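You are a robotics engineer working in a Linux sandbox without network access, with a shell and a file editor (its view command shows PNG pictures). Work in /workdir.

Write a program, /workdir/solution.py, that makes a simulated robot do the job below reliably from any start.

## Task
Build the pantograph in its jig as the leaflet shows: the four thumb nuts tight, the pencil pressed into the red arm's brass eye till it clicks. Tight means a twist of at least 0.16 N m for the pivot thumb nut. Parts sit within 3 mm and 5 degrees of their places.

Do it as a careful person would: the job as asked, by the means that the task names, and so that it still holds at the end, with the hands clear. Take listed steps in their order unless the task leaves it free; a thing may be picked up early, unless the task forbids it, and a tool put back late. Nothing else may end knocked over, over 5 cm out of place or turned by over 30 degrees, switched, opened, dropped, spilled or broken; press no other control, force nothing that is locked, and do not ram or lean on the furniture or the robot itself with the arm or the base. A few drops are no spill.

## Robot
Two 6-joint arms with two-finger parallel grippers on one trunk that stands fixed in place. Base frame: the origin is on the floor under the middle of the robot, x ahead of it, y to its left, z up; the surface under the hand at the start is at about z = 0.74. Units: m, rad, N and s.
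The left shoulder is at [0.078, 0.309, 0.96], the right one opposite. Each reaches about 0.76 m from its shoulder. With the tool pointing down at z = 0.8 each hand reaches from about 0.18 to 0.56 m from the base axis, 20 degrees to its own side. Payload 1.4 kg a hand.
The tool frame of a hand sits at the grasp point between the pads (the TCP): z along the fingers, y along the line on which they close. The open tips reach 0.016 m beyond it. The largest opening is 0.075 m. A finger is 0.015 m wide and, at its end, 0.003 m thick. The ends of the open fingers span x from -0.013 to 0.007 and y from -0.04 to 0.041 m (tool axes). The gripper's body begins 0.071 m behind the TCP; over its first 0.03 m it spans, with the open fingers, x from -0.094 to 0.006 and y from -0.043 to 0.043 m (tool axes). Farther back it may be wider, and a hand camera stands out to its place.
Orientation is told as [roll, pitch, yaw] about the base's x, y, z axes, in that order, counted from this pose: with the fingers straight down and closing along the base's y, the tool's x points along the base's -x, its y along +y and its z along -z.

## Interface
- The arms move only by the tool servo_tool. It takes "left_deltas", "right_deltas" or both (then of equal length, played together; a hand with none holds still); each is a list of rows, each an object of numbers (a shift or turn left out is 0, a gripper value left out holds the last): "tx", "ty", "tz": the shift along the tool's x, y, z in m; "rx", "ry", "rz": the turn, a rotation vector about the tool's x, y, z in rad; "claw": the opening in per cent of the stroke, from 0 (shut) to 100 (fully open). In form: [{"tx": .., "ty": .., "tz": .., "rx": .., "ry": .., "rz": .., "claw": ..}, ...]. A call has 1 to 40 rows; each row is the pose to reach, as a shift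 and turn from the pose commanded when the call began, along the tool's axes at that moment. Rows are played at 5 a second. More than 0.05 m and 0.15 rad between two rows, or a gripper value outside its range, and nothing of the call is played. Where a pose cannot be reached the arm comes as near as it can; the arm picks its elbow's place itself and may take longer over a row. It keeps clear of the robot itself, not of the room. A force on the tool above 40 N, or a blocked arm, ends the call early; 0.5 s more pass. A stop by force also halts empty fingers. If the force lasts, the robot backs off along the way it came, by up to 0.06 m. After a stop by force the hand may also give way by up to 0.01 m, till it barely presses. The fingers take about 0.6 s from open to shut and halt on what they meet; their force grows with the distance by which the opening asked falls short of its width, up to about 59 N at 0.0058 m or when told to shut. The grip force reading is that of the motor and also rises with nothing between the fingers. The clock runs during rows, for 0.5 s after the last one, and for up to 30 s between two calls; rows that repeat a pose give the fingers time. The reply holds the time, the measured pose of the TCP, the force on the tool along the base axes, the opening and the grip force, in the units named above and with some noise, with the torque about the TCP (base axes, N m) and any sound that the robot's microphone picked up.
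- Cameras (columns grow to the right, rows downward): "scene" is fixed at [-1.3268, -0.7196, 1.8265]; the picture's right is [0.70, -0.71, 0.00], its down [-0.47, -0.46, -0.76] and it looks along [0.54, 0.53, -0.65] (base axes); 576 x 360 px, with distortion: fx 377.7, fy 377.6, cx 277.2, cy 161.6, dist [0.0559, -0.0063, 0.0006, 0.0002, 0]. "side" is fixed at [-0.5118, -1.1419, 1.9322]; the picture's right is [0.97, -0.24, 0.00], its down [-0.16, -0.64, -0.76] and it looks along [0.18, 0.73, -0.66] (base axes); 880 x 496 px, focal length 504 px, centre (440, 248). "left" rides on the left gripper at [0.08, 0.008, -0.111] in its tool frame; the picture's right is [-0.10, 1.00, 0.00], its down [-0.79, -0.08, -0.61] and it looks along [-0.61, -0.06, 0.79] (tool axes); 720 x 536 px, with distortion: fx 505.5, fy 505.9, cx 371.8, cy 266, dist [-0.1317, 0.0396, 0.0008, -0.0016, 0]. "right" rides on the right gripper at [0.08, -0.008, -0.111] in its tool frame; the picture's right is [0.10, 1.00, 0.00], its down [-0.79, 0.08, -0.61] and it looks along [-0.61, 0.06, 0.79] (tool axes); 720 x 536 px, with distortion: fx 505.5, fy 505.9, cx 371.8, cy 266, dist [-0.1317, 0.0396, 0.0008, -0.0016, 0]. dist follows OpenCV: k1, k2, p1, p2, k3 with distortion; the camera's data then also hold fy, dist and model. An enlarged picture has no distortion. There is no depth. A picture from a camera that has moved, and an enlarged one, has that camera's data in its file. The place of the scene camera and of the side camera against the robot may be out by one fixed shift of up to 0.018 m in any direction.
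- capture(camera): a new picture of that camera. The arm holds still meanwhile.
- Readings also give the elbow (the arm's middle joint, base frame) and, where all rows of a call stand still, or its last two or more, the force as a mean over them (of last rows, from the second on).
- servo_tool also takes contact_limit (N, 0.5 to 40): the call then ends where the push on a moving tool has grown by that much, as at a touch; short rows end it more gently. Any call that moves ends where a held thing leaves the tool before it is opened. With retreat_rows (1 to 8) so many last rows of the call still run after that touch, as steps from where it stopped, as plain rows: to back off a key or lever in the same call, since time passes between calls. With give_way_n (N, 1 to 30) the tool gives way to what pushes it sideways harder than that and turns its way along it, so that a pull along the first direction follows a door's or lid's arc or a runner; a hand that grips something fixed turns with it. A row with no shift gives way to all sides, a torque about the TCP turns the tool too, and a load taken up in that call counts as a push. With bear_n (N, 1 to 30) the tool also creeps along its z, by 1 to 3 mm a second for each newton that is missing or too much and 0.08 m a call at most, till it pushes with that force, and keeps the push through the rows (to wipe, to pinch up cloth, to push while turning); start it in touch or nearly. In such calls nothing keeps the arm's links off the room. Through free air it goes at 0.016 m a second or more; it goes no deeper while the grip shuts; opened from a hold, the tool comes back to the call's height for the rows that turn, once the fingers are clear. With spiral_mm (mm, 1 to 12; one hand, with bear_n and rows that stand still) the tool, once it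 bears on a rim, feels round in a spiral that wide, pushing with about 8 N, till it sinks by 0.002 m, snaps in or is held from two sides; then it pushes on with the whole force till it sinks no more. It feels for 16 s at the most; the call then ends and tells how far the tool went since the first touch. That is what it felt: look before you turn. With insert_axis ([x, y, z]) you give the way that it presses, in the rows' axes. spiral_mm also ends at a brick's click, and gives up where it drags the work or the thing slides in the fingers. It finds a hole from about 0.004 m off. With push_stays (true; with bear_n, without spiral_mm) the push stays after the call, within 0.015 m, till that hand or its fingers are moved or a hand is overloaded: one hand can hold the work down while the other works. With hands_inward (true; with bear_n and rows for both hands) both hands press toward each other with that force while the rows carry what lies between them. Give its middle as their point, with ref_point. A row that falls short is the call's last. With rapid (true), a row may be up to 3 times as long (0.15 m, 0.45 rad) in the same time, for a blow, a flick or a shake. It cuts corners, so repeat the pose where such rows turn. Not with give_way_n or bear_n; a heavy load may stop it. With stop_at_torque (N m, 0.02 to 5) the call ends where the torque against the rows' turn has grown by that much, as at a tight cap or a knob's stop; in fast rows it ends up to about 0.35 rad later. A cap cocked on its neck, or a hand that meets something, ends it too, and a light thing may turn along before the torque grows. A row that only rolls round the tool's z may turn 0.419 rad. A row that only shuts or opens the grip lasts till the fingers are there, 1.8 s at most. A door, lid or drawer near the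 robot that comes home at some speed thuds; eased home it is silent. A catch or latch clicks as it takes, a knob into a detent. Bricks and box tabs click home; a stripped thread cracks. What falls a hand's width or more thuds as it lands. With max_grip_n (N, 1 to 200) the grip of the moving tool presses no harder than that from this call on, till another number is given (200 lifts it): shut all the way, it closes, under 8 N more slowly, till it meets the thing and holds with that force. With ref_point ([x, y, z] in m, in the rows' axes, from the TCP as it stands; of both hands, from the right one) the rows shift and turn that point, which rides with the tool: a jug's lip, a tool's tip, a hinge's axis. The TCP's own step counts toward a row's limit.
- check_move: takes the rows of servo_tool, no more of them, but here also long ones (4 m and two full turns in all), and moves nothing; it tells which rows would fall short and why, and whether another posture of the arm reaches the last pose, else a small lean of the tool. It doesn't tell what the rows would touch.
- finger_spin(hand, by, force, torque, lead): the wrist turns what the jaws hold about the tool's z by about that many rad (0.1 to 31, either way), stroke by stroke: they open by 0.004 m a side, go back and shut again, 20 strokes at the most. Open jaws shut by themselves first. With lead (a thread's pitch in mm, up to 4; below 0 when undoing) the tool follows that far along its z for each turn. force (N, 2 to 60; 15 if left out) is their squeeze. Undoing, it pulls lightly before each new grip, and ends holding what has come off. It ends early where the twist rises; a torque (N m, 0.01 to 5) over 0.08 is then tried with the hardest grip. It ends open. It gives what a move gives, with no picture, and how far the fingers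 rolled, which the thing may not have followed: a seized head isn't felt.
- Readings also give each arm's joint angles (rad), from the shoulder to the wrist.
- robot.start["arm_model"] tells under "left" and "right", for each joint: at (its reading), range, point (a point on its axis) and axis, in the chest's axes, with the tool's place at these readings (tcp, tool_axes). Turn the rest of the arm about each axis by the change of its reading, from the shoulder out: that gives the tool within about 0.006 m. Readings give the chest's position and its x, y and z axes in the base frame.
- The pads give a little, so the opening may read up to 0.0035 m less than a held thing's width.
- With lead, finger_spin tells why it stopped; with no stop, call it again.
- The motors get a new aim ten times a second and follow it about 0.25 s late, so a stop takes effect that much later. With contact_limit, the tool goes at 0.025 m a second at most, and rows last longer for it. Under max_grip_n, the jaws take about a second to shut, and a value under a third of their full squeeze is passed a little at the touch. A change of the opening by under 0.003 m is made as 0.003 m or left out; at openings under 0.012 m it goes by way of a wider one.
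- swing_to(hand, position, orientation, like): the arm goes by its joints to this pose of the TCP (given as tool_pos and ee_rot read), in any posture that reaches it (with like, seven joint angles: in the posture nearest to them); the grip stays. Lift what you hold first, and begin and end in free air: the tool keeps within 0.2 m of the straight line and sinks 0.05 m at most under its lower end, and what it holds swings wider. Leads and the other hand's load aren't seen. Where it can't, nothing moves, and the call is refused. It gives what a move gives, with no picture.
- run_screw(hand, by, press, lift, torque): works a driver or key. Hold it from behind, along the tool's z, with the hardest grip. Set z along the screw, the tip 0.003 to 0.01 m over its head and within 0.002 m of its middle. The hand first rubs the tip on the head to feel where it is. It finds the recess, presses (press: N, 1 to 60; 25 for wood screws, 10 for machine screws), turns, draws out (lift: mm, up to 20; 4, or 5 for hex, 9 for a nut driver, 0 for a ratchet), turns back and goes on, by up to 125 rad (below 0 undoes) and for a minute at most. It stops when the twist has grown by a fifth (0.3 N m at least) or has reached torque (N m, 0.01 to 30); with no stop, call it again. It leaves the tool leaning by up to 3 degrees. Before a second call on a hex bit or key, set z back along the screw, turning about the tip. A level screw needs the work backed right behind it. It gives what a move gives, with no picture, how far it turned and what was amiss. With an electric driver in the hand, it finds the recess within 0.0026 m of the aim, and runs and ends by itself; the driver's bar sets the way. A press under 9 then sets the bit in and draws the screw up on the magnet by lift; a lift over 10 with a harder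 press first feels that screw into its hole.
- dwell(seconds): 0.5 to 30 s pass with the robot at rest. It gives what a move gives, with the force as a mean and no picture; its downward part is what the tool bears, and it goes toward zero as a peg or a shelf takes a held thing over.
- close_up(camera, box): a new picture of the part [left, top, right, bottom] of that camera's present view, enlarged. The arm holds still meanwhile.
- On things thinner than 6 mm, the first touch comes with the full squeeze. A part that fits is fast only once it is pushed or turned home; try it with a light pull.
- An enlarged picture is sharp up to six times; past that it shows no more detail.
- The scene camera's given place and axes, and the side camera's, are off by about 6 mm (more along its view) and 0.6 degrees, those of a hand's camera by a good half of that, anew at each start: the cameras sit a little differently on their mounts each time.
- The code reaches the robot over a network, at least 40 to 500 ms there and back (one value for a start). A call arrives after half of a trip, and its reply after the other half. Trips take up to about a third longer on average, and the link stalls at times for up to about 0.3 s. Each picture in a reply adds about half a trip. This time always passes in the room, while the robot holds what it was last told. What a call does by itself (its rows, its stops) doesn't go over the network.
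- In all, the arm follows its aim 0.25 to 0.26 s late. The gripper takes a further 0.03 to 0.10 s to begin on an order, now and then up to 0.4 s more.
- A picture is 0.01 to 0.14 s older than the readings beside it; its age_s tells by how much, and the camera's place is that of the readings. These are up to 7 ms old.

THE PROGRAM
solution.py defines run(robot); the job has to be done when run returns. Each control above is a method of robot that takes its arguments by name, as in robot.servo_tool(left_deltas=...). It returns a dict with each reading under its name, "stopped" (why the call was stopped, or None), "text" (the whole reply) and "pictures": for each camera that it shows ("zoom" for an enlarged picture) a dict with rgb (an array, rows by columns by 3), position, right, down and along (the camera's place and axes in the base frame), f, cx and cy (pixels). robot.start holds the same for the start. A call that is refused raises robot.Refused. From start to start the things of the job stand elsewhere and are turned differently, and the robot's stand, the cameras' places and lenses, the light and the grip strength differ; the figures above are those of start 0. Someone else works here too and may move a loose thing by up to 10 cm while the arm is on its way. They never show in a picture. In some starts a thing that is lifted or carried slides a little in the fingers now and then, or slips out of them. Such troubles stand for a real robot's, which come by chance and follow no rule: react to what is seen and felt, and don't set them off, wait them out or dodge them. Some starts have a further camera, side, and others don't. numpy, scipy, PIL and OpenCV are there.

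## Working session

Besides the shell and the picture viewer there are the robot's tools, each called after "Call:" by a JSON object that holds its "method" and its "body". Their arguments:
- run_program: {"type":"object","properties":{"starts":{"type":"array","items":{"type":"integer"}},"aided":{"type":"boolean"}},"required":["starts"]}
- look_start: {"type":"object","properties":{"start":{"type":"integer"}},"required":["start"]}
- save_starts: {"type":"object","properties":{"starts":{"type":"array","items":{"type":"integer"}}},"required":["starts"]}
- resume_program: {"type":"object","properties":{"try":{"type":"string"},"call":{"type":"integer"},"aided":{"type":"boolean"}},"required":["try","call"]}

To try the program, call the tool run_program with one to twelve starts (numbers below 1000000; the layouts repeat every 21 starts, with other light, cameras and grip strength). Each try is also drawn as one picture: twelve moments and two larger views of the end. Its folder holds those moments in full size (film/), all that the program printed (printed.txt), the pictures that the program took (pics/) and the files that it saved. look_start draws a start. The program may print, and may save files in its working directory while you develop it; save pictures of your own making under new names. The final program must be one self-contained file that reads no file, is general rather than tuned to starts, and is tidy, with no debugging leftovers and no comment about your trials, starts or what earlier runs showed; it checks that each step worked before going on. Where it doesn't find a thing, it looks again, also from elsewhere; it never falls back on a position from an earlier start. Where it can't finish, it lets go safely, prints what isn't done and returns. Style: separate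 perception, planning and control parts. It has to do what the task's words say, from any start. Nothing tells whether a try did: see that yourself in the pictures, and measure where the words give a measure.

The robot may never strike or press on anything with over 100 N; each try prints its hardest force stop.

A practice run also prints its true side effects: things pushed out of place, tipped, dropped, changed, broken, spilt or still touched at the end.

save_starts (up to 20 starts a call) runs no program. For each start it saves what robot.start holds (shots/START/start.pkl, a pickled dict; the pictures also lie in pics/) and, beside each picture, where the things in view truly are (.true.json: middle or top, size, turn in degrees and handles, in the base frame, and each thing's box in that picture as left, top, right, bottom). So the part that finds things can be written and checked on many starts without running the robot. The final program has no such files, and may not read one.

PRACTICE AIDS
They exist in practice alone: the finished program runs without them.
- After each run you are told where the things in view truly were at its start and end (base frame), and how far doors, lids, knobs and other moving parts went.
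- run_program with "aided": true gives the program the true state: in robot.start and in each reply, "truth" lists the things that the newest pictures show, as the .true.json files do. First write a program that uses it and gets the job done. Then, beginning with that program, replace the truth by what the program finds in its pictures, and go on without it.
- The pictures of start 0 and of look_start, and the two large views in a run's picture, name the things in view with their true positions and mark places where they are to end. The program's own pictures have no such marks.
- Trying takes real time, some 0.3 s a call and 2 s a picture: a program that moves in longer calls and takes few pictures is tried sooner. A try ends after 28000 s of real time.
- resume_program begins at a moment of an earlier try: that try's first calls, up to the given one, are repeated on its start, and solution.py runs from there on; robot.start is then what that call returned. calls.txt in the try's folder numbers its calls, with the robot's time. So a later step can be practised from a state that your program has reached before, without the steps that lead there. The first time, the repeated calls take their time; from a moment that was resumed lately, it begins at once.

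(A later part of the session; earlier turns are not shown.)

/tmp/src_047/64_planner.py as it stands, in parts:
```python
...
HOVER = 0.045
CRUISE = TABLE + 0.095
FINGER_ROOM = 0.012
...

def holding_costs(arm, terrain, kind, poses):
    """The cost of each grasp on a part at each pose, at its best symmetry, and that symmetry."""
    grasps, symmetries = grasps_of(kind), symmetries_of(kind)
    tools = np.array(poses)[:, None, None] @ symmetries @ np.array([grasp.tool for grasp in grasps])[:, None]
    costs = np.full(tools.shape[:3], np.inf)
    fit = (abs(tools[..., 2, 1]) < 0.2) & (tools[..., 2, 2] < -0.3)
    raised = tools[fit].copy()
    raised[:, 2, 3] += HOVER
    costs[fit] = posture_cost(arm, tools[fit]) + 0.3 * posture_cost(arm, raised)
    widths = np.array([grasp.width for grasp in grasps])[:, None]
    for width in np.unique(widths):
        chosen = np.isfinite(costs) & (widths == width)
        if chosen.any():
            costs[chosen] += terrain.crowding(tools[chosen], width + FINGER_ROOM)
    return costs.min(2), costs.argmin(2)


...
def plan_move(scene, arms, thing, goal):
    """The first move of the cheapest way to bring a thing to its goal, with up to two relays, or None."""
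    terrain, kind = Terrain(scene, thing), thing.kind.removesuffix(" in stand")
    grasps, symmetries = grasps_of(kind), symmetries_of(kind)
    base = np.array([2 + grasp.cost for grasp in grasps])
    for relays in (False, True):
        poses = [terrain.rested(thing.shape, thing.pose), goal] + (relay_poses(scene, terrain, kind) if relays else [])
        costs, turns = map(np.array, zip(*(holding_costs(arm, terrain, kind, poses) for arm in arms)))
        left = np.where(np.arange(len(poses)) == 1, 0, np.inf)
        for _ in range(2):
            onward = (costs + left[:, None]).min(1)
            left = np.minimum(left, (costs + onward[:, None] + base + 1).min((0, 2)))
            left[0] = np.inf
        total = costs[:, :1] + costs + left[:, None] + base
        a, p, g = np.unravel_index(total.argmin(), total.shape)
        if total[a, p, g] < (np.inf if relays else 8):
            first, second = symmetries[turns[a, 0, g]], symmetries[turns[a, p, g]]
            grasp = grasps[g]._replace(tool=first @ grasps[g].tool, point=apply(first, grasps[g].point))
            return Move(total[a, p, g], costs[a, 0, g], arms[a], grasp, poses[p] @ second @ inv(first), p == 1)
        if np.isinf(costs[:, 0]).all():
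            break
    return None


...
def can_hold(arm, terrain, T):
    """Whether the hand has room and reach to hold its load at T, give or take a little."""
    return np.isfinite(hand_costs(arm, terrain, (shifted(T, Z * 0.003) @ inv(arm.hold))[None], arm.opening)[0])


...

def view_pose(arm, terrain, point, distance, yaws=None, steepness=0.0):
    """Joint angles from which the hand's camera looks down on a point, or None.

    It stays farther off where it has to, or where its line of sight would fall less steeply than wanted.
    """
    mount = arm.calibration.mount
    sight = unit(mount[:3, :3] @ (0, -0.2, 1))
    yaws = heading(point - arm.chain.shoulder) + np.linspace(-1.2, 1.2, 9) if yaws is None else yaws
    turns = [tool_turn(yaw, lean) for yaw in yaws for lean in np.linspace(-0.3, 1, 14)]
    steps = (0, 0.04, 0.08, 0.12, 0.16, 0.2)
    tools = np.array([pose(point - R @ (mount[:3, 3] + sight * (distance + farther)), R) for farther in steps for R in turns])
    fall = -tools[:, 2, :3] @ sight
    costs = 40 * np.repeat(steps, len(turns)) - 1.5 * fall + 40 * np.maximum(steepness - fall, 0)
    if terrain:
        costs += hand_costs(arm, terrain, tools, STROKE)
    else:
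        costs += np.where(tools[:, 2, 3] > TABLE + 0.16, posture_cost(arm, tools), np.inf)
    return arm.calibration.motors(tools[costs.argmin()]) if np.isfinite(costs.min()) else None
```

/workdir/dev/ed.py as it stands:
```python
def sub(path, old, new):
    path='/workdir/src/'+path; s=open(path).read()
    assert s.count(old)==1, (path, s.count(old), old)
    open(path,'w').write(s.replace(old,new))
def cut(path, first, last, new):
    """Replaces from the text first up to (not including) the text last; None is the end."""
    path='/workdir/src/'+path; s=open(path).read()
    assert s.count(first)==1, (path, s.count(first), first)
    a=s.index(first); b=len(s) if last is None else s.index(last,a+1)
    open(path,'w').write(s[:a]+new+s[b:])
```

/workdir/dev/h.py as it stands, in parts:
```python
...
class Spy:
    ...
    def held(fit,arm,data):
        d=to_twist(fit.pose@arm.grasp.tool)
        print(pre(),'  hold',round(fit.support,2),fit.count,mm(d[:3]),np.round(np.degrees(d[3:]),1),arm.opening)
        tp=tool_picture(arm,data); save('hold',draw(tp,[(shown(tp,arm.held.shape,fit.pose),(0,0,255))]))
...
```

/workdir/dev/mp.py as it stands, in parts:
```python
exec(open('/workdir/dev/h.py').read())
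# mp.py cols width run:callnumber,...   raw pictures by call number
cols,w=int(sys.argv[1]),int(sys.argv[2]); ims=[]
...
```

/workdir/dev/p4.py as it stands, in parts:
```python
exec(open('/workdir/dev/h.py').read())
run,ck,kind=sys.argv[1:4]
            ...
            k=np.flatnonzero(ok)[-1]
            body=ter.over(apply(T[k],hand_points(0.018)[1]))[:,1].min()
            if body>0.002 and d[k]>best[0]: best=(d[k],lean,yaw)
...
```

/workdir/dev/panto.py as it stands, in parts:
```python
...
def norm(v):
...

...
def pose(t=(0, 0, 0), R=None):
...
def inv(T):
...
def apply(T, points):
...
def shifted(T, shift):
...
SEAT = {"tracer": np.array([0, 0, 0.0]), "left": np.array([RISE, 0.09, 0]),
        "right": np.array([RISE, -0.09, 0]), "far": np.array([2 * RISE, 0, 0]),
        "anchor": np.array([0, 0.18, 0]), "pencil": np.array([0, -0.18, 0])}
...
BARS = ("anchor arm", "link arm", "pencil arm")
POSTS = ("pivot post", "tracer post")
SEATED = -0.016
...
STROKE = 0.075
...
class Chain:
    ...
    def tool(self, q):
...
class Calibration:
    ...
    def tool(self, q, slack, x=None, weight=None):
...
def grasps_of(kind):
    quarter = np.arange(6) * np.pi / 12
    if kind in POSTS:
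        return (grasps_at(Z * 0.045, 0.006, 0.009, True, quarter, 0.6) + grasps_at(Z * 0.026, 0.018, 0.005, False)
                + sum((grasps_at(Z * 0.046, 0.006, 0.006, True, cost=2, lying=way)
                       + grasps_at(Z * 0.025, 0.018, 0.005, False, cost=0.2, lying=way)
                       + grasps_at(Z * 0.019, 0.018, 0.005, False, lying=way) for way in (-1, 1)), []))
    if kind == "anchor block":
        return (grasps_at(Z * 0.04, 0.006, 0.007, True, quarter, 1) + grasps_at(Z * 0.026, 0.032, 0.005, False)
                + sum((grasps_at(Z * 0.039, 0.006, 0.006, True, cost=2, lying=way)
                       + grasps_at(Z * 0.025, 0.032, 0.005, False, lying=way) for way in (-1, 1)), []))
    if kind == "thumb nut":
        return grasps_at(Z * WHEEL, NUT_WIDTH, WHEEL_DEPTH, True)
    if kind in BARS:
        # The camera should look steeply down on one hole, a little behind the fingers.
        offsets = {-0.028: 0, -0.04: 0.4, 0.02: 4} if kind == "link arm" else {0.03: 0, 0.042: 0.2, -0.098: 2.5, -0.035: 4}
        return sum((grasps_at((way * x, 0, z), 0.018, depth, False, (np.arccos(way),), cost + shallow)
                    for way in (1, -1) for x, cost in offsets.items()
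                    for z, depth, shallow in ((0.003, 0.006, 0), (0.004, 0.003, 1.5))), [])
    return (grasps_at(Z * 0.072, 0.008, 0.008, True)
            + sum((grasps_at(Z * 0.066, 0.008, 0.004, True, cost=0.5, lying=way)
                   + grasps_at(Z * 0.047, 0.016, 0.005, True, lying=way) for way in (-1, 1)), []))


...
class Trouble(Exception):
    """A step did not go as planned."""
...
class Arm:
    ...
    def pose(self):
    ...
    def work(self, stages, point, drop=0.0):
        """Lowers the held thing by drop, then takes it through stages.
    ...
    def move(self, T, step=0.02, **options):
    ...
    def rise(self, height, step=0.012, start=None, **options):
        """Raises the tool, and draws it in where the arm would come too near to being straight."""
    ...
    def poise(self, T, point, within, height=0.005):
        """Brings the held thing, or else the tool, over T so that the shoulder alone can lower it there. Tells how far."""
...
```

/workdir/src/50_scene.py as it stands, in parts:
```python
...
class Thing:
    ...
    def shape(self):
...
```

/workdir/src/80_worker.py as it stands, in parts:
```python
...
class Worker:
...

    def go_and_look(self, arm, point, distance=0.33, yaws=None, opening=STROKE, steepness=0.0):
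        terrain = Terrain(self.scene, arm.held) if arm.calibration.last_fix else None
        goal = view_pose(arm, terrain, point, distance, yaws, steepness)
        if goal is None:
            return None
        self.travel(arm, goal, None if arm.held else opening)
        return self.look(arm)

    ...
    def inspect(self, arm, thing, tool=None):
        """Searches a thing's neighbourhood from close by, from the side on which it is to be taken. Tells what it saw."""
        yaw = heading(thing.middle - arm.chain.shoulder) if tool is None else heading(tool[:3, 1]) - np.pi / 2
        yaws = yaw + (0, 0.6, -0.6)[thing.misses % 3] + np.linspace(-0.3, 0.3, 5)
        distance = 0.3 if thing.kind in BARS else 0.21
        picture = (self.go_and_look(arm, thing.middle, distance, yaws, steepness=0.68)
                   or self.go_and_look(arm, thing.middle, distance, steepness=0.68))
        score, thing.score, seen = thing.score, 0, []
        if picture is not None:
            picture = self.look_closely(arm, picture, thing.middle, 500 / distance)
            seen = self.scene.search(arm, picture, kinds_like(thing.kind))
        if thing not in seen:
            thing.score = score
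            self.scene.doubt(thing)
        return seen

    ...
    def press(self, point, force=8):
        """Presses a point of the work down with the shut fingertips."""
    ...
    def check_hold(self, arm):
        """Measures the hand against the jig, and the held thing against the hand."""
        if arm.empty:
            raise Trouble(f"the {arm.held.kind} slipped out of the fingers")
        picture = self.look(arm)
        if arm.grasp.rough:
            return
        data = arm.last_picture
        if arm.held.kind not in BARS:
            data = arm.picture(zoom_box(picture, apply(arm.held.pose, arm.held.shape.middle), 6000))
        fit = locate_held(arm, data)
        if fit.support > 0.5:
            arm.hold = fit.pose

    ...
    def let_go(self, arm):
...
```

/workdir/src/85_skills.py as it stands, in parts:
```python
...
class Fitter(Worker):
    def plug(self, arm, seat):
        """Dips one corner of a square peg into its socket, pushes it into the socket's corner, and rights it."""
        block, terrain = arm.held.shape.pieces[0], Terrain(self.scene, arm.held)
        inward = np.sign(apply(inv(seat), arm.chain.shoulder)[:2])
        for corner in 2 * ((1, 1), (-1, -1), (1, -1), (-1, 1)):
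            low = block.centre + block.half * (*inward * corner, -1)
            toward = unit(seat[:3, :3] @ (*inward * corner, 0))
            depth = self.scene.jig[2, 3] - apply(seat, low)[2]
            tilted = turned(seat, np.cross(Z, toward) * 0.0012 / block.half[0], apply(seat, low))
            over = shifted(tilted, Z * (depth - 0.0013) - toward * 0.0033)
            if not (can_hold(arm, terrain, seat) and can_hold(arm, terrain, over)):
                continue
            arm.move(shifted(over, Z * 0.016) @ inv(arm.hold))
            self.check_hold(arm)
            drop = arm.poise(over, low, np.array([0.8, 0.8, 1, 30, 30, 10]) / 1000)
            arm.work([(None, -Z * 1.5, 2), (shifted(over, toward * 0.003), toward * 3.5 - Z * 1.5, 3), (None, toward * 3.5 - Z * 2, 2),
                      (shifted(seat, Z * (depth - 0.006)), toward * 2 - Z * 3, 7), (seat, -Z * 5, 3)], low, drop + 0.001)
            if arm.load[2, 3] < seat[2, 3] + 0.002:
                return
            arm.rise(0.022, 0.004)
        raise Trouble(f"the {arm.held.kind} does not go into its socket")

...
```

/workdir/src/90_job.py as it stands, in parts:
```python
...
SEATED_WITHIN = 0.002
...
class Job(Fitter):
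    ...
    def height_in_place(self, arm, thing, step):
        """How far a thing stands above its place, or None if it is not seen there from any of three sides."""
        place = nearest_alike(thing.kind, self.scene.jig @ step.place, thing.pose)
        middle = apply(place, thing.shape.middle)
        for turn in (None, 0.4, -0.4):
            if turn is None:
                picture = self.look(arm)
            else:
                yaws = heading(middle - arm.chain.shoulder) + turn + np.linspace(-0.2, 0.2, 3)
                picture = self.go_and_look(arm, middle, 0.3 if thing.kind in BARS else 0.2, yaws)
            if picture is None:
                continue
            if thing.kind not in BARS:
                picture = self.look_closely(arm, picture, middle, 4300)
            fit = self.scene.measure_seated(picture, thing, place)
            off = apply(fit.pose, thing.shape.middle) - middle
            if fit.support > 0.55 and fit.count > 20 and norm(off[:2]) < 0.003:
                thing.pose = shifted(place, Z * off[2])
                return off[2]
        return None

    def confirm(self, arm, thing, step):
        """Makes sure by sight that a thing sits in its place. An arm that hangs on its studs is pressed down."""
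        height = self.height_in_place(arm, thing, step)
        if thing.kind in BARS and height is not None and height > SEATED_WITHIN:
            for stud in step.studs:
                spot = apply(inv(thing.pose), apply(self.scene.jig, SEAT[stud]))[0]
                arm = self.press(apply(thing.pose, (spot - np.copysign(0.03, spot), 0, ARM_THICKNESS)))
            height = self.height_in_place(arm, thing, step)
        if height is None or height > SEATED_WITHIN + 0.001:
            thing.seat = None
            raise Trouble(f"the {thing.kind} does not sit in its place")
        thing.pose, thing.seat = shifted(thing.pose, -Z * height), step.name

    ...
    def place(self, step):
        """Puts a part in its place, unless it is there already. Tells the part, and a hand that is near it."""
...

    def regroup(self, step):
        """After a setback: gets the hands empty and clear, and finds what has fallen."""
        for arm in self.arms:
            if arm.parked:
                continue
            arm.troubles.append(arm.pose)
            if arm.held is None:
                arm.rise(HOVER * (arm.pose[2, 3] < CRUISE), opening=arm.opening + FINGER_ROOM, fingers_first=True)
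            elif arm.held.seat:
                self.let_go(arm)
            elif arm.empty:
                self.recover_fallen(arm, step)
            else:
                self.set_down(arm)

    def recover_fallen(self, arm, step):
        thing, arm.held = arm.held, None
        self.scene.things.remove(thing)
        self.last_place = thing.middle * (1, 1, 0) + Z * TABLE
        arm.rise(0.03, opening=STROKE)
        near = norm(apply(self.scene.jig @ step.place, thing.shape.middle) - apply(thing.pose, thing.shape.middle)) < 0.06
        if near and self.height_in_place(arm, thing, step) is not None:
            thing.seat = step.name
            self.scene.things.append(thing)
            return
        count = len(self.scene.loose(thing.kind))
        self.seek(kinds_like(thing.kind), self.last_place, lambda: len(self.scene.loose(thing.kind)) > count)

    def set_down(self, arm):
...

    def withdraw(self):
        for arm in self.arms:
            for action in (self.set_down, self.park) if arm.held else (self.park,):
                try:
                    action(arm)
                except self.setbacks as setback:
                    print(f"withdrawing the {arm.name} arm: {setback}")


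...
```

```bash
cd /workdir; cat > /tmp/e9.py <<'E'
import sys; sys.path.insert(0,'/workdir/dev')
from ed import *
cut('85_skills.py','''            over = shifted(tilted, Z * (depth - 0.0013)''','''            arm.rise(0.022, 0.004)
        raise Trouble(f"the {arm.held.kind} does not go into its socket")''','''            over = shifted(tilted, Z * (depth - 0.002) - toward * 0.004)
            if not (can_hold(arm, terrain, seat) and can_hold(arm, terrain, over)):
                continue
            arm.move(shifted(over, Z * 0.016) @ inv(arm.hold))
            self.check_hold(arm)
            drop = arm.poise(over, low, np.array([0.8, 0.8, 1, 30, 30, 10]) / 1000, 0.006)
            arm.work([(None, -Z * 3, 2), (shifted(over, toward * 0.004), toward * 4 - Z * 2.5, 4), (None, toward * 4 - Z * 2.5, 2),
                      (shifted(seat, Z * (depth - 0.006)), toward * 2 - Z * 3, 7), (seat, -Z * 5, 3)], low, drop + 0.001)
            off = apply(inv(seat) @ arm.load, low) - low
            if off[2] + abs(off[:2]).max() < 0.0035:
                return
''')
sub('64_planner.py','''        left = np.where(np.arange(len(poses)) == 1, 0, np.inf)
''','''        if kind in POSTS:
            costs[:, 1] += [sight_cost(goal @ grasp.tool) for grasp in grasps]
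        left = np.where(np.arange(len(poses)) == 1, 0, np.inf)
''')
sub('64_planner.py','''def holding_costs(''','''def sight_cost(tool):
    """The camera measures an upright post in the fingers well only from its side, which it sees as the hand leans."""
    return np.interp(-tool[2, 0], (-0.4, -0.15, 0, 0.35), (10, 4, 1.5, 0))


def holding_costs(''')
sub('64_planner.py','yaws=None, steepness=0.0):','yaws=None, steepness=(0, 1)):')
sub('64_planner.py','''    It stays farther off where it has to, or where its line of sight would fall less steeply than wanted.''',
'''    It stays farther off where it has to, or where the sine of its line of sight would leave the range of steepness.''')
sub('64_planner.py','40 * np.maximum(steepness - fall, 0)','40 * abs(fall - np.clip(fall, *steepness))')
sub('80_worker.py','opening=STROKE, steepness=0.0):','opening=STROKE, steepness=(0, 1)):')
sub('80_worker.py','''yaws, steepness=0.68)
                   or self.go_and_look(arm, thing.middle, distance, steepness=0.68))''','''yaws, steepness=(0.68, 1))
                   or self.go_and_look(arm, thing.middle, distance, steepness=(0.68, 1)))''')
sub('80_worker.py','''        if fit.support > 0.5:
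            arm.hold''','''        if fit.support > 0.55:
            arm.hold''')
sub('90_job.py','''                picture = self.go_and_look(arm, middle, 0.3 if thing.kind in BARS else 0.2, yaws)''',
'''                picture = self.go_and_look(arm, middle, 0.3 if thing.kind in BARS else 0.2, yaws, steepness=(0.5, 0.75))''')
sub('90_job.py','''            if fit.support > 0.55 and fit.count > 20 and norm(off[:2]) < 0.003:''','''            if fit.support > 0.6 and fit.count > 20 and norm(off[:2]) < 0.003 and off[2] > -0.003:''')
cut('90_job.py','''        """Makes sure by sight that a thing sits''','''        if height is None or height > SEATED''','''        """Makes sure by sight that a thing sits in its place. One that hangs part way down is pressed home."""
        height = self.height_in_place(arm, thing, step)
        if height is not None and SEATED_WITHIN < height < (np.inf if step.studs else 0.0065):
            holes = [apply(inv(thing.pose) @ self.scene.jig, SEAT[stud])[0] for stud in step.studs]
            for x in [hole - np.copysign(0.03, hole) for hole in holes] or [0]:
                arm = self.press(apply(thing.pose, (x, 0, thing.shape.corners[:, 2].max())))
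            height = self.height_in_place(arm, thing, step)
''')
sub('90_job.py','''    def withdraw(self):
        for arm in self.arms:
            for action in (self.set_down, self.park) if arm.held else (self.park,):
''','''    def withdraw(self):
        for arm in self.arms:
            for action in (self.release, self.park):
''')
cut('90_job.py','''    def regroup(self, step):''','''    def recover_fallen''','''    def regroup(self, step):
        """After a setback: gets the hands empty and clear, and finds what has fallen."""
        for arm in self.arms:
            if not arm.parked:
                arm.troubles.append(arm.pose)
            if arm.held and arm.held.seat is None and arm.empty:
                self.recover_fallen(arm, step)
            else:
                self.release(arm)

    def release(self, arm):
        if arm.held is None:
            if arm.pose[2, 3] < CRUISE:
                arm.rise(HOVER, opening=arm.opening + FINGER_ROOM, fingers_first=True)
        elif arm.held.seat or arm.empty:
            self.let_go(arm)
        else:
            self.set_down(arm)

''')
E
python /tmp/e9.py; python dev/build.py; python dev/p4.py 047_start44 128 "pivot post"; ls runs/047_start46/ck* runs/047_start48/ck*; dev/pl 047_start46 '20,45' 200;  dev/pl 047_start48 '20,55' 200
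```

```text
[ 743.1 -104.2  739.9] yaw 35 tilt 0.6 [0. 0. 1.]
r 0.7620008848757757 11.341661481409181
spin  0.00 | 0 below: past  -10 L71 y 0.00 | 4 below: past  -12 L70 y 0.00 | 8 below: past  -31 L63 y-0.15
spin -0.40 | 0 below: past  -23 L64 y 0.15 | 4 below: past  -25 L66 y-0.15 | 8 below: past  -28 L65 y-0.15
spin  0.40 | 0 below: past  -15 L71 y 0.15 | 4 below: past  -17 L70 y 0.15 | 8 below: past  -21 L68 y 0.15
spin -0.75 | 0 below: past   -2 L73 y 0.15 | 4 below: past  -12 L67 y 0.15 | 8 below: past  -16 L65 y 0.15
spin  0.75 | 0 below: past  -10 L68 y-0.15 | 4 below: past  -12 L67 y-0.15 | 8 below: past  -14 L66 y-0.15
spin -1.10 | 0 below: past    7 L80 y 0.15 | 4 below: past    6 L79 y 0.15 | 8 below: past    5 L79 y 0.15
spin  1.10 | 0 below: past    5 L76 y-0.15 | 4 below: past    3 L75 y-0.15 | 8 below: past    2 L74 y-0.15
spin -1.57 | 0 below: past    7 L76 y 0.15 | 4 below: past    6 L76 y 0.15 | 8 below: past    5 L75 y 0.15
spin  1.57 | 0 below: past    7 L77 y-0.15 | 4 below: past    6 L76 y-0.15 | 8 below: past    5 L75 y-0.15
runs/047_start46/ck_116.pkl
runs/047_start46/ck_120.pkl
runs/047_start46/ck_124.pkl
runs/047_start46/ck_33.pkl
runs/047_start46/ck_66.pkl
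runs/047_start46/ck_90.pkl
runs/047_start48/ck_139.pkl
runs/047_start48/ck_143.pkl
runs/047_start48/ck_172.pkl
runs/047_start48/ck_176.pkl
runs/047_start48/ck_69.pkl
runs/047_start48/ck_93.pkl
[106 191s]   hold 0.6 85 [-0.1  0.1 -0.8] [0.2 0.2 0.1] 0.0169
[109 194s]   hold 0.56 85 [-0.   0.1 -1. ] [0.3 0.2 0.2] 0.0169
[113 202s]   work [ 96.9 -97.7  -8.9] tilt 0.4 [-2.9, -1.4, 7.4] 
[116 206s]   seated pivot post 0.91 65 [-0.2 -0.   0.3]
[116 206s] STEP anchor
anchor: the anchor block cannot be brought to its place
[119 212s] REGROUP [('right', None, 0.0747)]
[120 220s] STEP anchor
anchor: the anchor block cannot be brought to its place
[123 225s] REGROUP [('right', None, 0.0747)]
[124 232s] STEP tracer
[127 242s]  pick tracer post 0.77 right RELAY 12.9 0.032 rough [ 739 -232  759] L56 y14 -> False lying
[130 257s]   measure tracer post 0.91 75 [ 2.9  1.9 -1.4] [ 742.3 -245.6  747.5] yaw -173 tilt 90.3
[144 278s]   work [24.5 75.3  8.9] tilt 91.0 [-0.6, -0.1, 3.2] 
Traceback (most recent call last):
  File "<string>", line 204, in play
  File "/workdir/dev/panto.py", line 2466, in build
    self.perform(step)
    ~~~~~~~~~~~~^^^^^^
  File "<string>", line 106, in g
  File "/workdir/dev/panto.py", line 2345, in perform
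    {"pencil": self.fit_pencil, "thumb nut": self.fit_nut, "joint": self.bed_down}.get(step.kind, self.fit_part)(step)
    ~~~~~~~~~~~~~~~~~~~~~~~~~~~~~~~~~~~~~~~~~~~~~~~~~~~~~~~~~~~~~~~~~~~~~~~~~~~~~~~~~~~~~~~~~~~~~~~~~~~~~~~~~~~~^^^^^^
  File "/workdir/dev/panto.py", line 2364, in fit_part
    thing, arm = self.place(step)
                 ~~~~~~~~~~^^^^^^
[139 262s]   seated pivot post 0.77 44 [ 0.3 -0.5 -0. ]
[139 262s] STEP right
right: the pivot post cannot be brought to its place
[142 268s] REGROUP [('right', None, 0.0749)]
[143 276s] STEP right
[146 281s]  inspect: not seen pivot post [735.2 -20.4 748.8] False
[146 281s] seek [735.2 -20.4 748.8]
[152 292s] survey
right: the pivot post cannot be brought to its place
[171 338s] REGROUP [('left', None, 0.0749)]
[172 346s] STEP right
[175 351s]  inspect: not seen pivot post [735.7 -20.3 748.8] True
right: the pivot post cannot be brought to its place
[175 351s] REGROUP [('left', None, 0.0749)]
[176 357s] STEP right
[179 363s]  inspect: not seen pivot post [735.7 -20.3 748.8] False
[179 363s] seek [735.7 -20.3 748.8]
[185 372s] survey
[206 422s]  inspect: not seen pivot post [735.5 -20.4 748.8] True
right: the pivot post cannot be brought to its place
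RESULT 434s {'right': 4} undone ['right', 'anchor', 'tracer', 'yellow arm', 'lower link', 'red arm', 'upper link', 'far nut', 'left nut', 'right nut', 'tracer nut', 'pencil', 'far joint', 'left joint'
```

```bash
cd /workdir; sed -i 's/hand_points(0.018)/hand_points(0)/' dev/p4.py; python dev/p4.py 047_start46 116 "anchor block"; python dev/p4.py 047_start48 139 "pivot post"; python dev/mp.py 2 700 047_start48:142 047_start46:119
```

```text
[ 810.2 -268.5  739.5] yaw 30 tilt 1.0 [-0.  0.  1.]
r 0.7518259479900441 2.591859680657745
spin  0.00 | 0 below: past   -5 L68 y 0.00 | 4 below: past   -7 L67 y 0.00 | 8 below: past  -12 L65 y 0.00
spin -0.40 | 0 below: past  -11 L67 y-0.15 | 4 below: past  -16 L65 y-0.15 | 8 below: past  -19 L64 y-0.15
spin  0.40 | 0 below: past  -10 L68 y 0.15 | 4 below: past  -12 L67 y 0.15 | 8 below: past  -16 L65 y 0.15
spin -0.75 | 0 below: past   -2 L66 y 0.15 | 4 below: past   -7 L64 y 0.15 | 8 below: past   -9 L63 y 0.15
spin  0.75 | 0 below: past   -5 L65 y-0.15 | 4 below: past   -7 L64 y-0.15 | 8 below: past   -9 L63 y-0.15
spin -1.10 | 0 below: past   16 L79 y 0.15 | 4 below: past   14 L76 y 0.15 | 8 below: past   12 L74 y 0.15
spin  1.10 | 0 below: past   13 L74 y-0.15 | 4 below: past   10 L72 y-0.15 | 8 below: past    9 L71 y-0.15
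spin -1.57 | 0 below: past   16 L75 y 0.15 | 4 below: past   15 L74 y 0.15 | 8 below: past   14 L74 y 0.15
spin  1.57 | 0 below: past   16 L75 y-0.15 | 4 below: past   15 L75 y-0.15 | 8 below: past   14 L74 y-0.15
[719.1 -10.4 748.6] yaw 7 tilt 89.4 [ 0.9 -0.5  0. ]
r 0.7417506869026836 25.50305186684849
spin  0.00 | 0 below: past  -39 L52 y 0.00 | 4 below: past  -46 L50 y 0.00 | 8 below: past  -49 L49 y 0.00
spin -0.40 | 0 below: past  -36 L52 y 0.15 | 4 below: past  -43 L50 y 0.15 | 8 below: past  -50 L48 y 0.15
spin  0.40 | 0 below: past  -36 L52 y-0.15 | 4 below: past  -43 L50 y-0.15 | 8 below: past  -50 L48 y-0.15
spin -0.75 | 0 below: past  -21 L55 y 0.15 | 4 below: past  -27 L53 y 0.15 | 8 below: past  -46 L47 y 0.15
spin  0.75 | 0 below: past  -21 L55 y-0.15 | 4 below: past  -27 L53 y-0.15 | 8 below: past  -46 L47 y-0.15
spin -1.10 | 0 below: past   -8 L57 y 0.15 | 4 below: past  -16 L54 y 0.15 | 8 below: past  -22 L52 y 0.15
spin  1.10 | 0 below: past   -8 L57 y-0.15 | 4 below: past  -16 L54 y-0.15 | 8 below: past  -33 L48 y-0.15
spin -1.57 | 0 below: past    0 L56 y 0.15 | 4 below: past   -5 L54 y 0.15 | 8 below: past  -13 L51 y 0.15
spin  1.57 | 0 below: past    0 L56 y-0.15 | 4 below: past   -5 L54 y-0.15 | 8 below: past  -12 L51 y-0.15
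```

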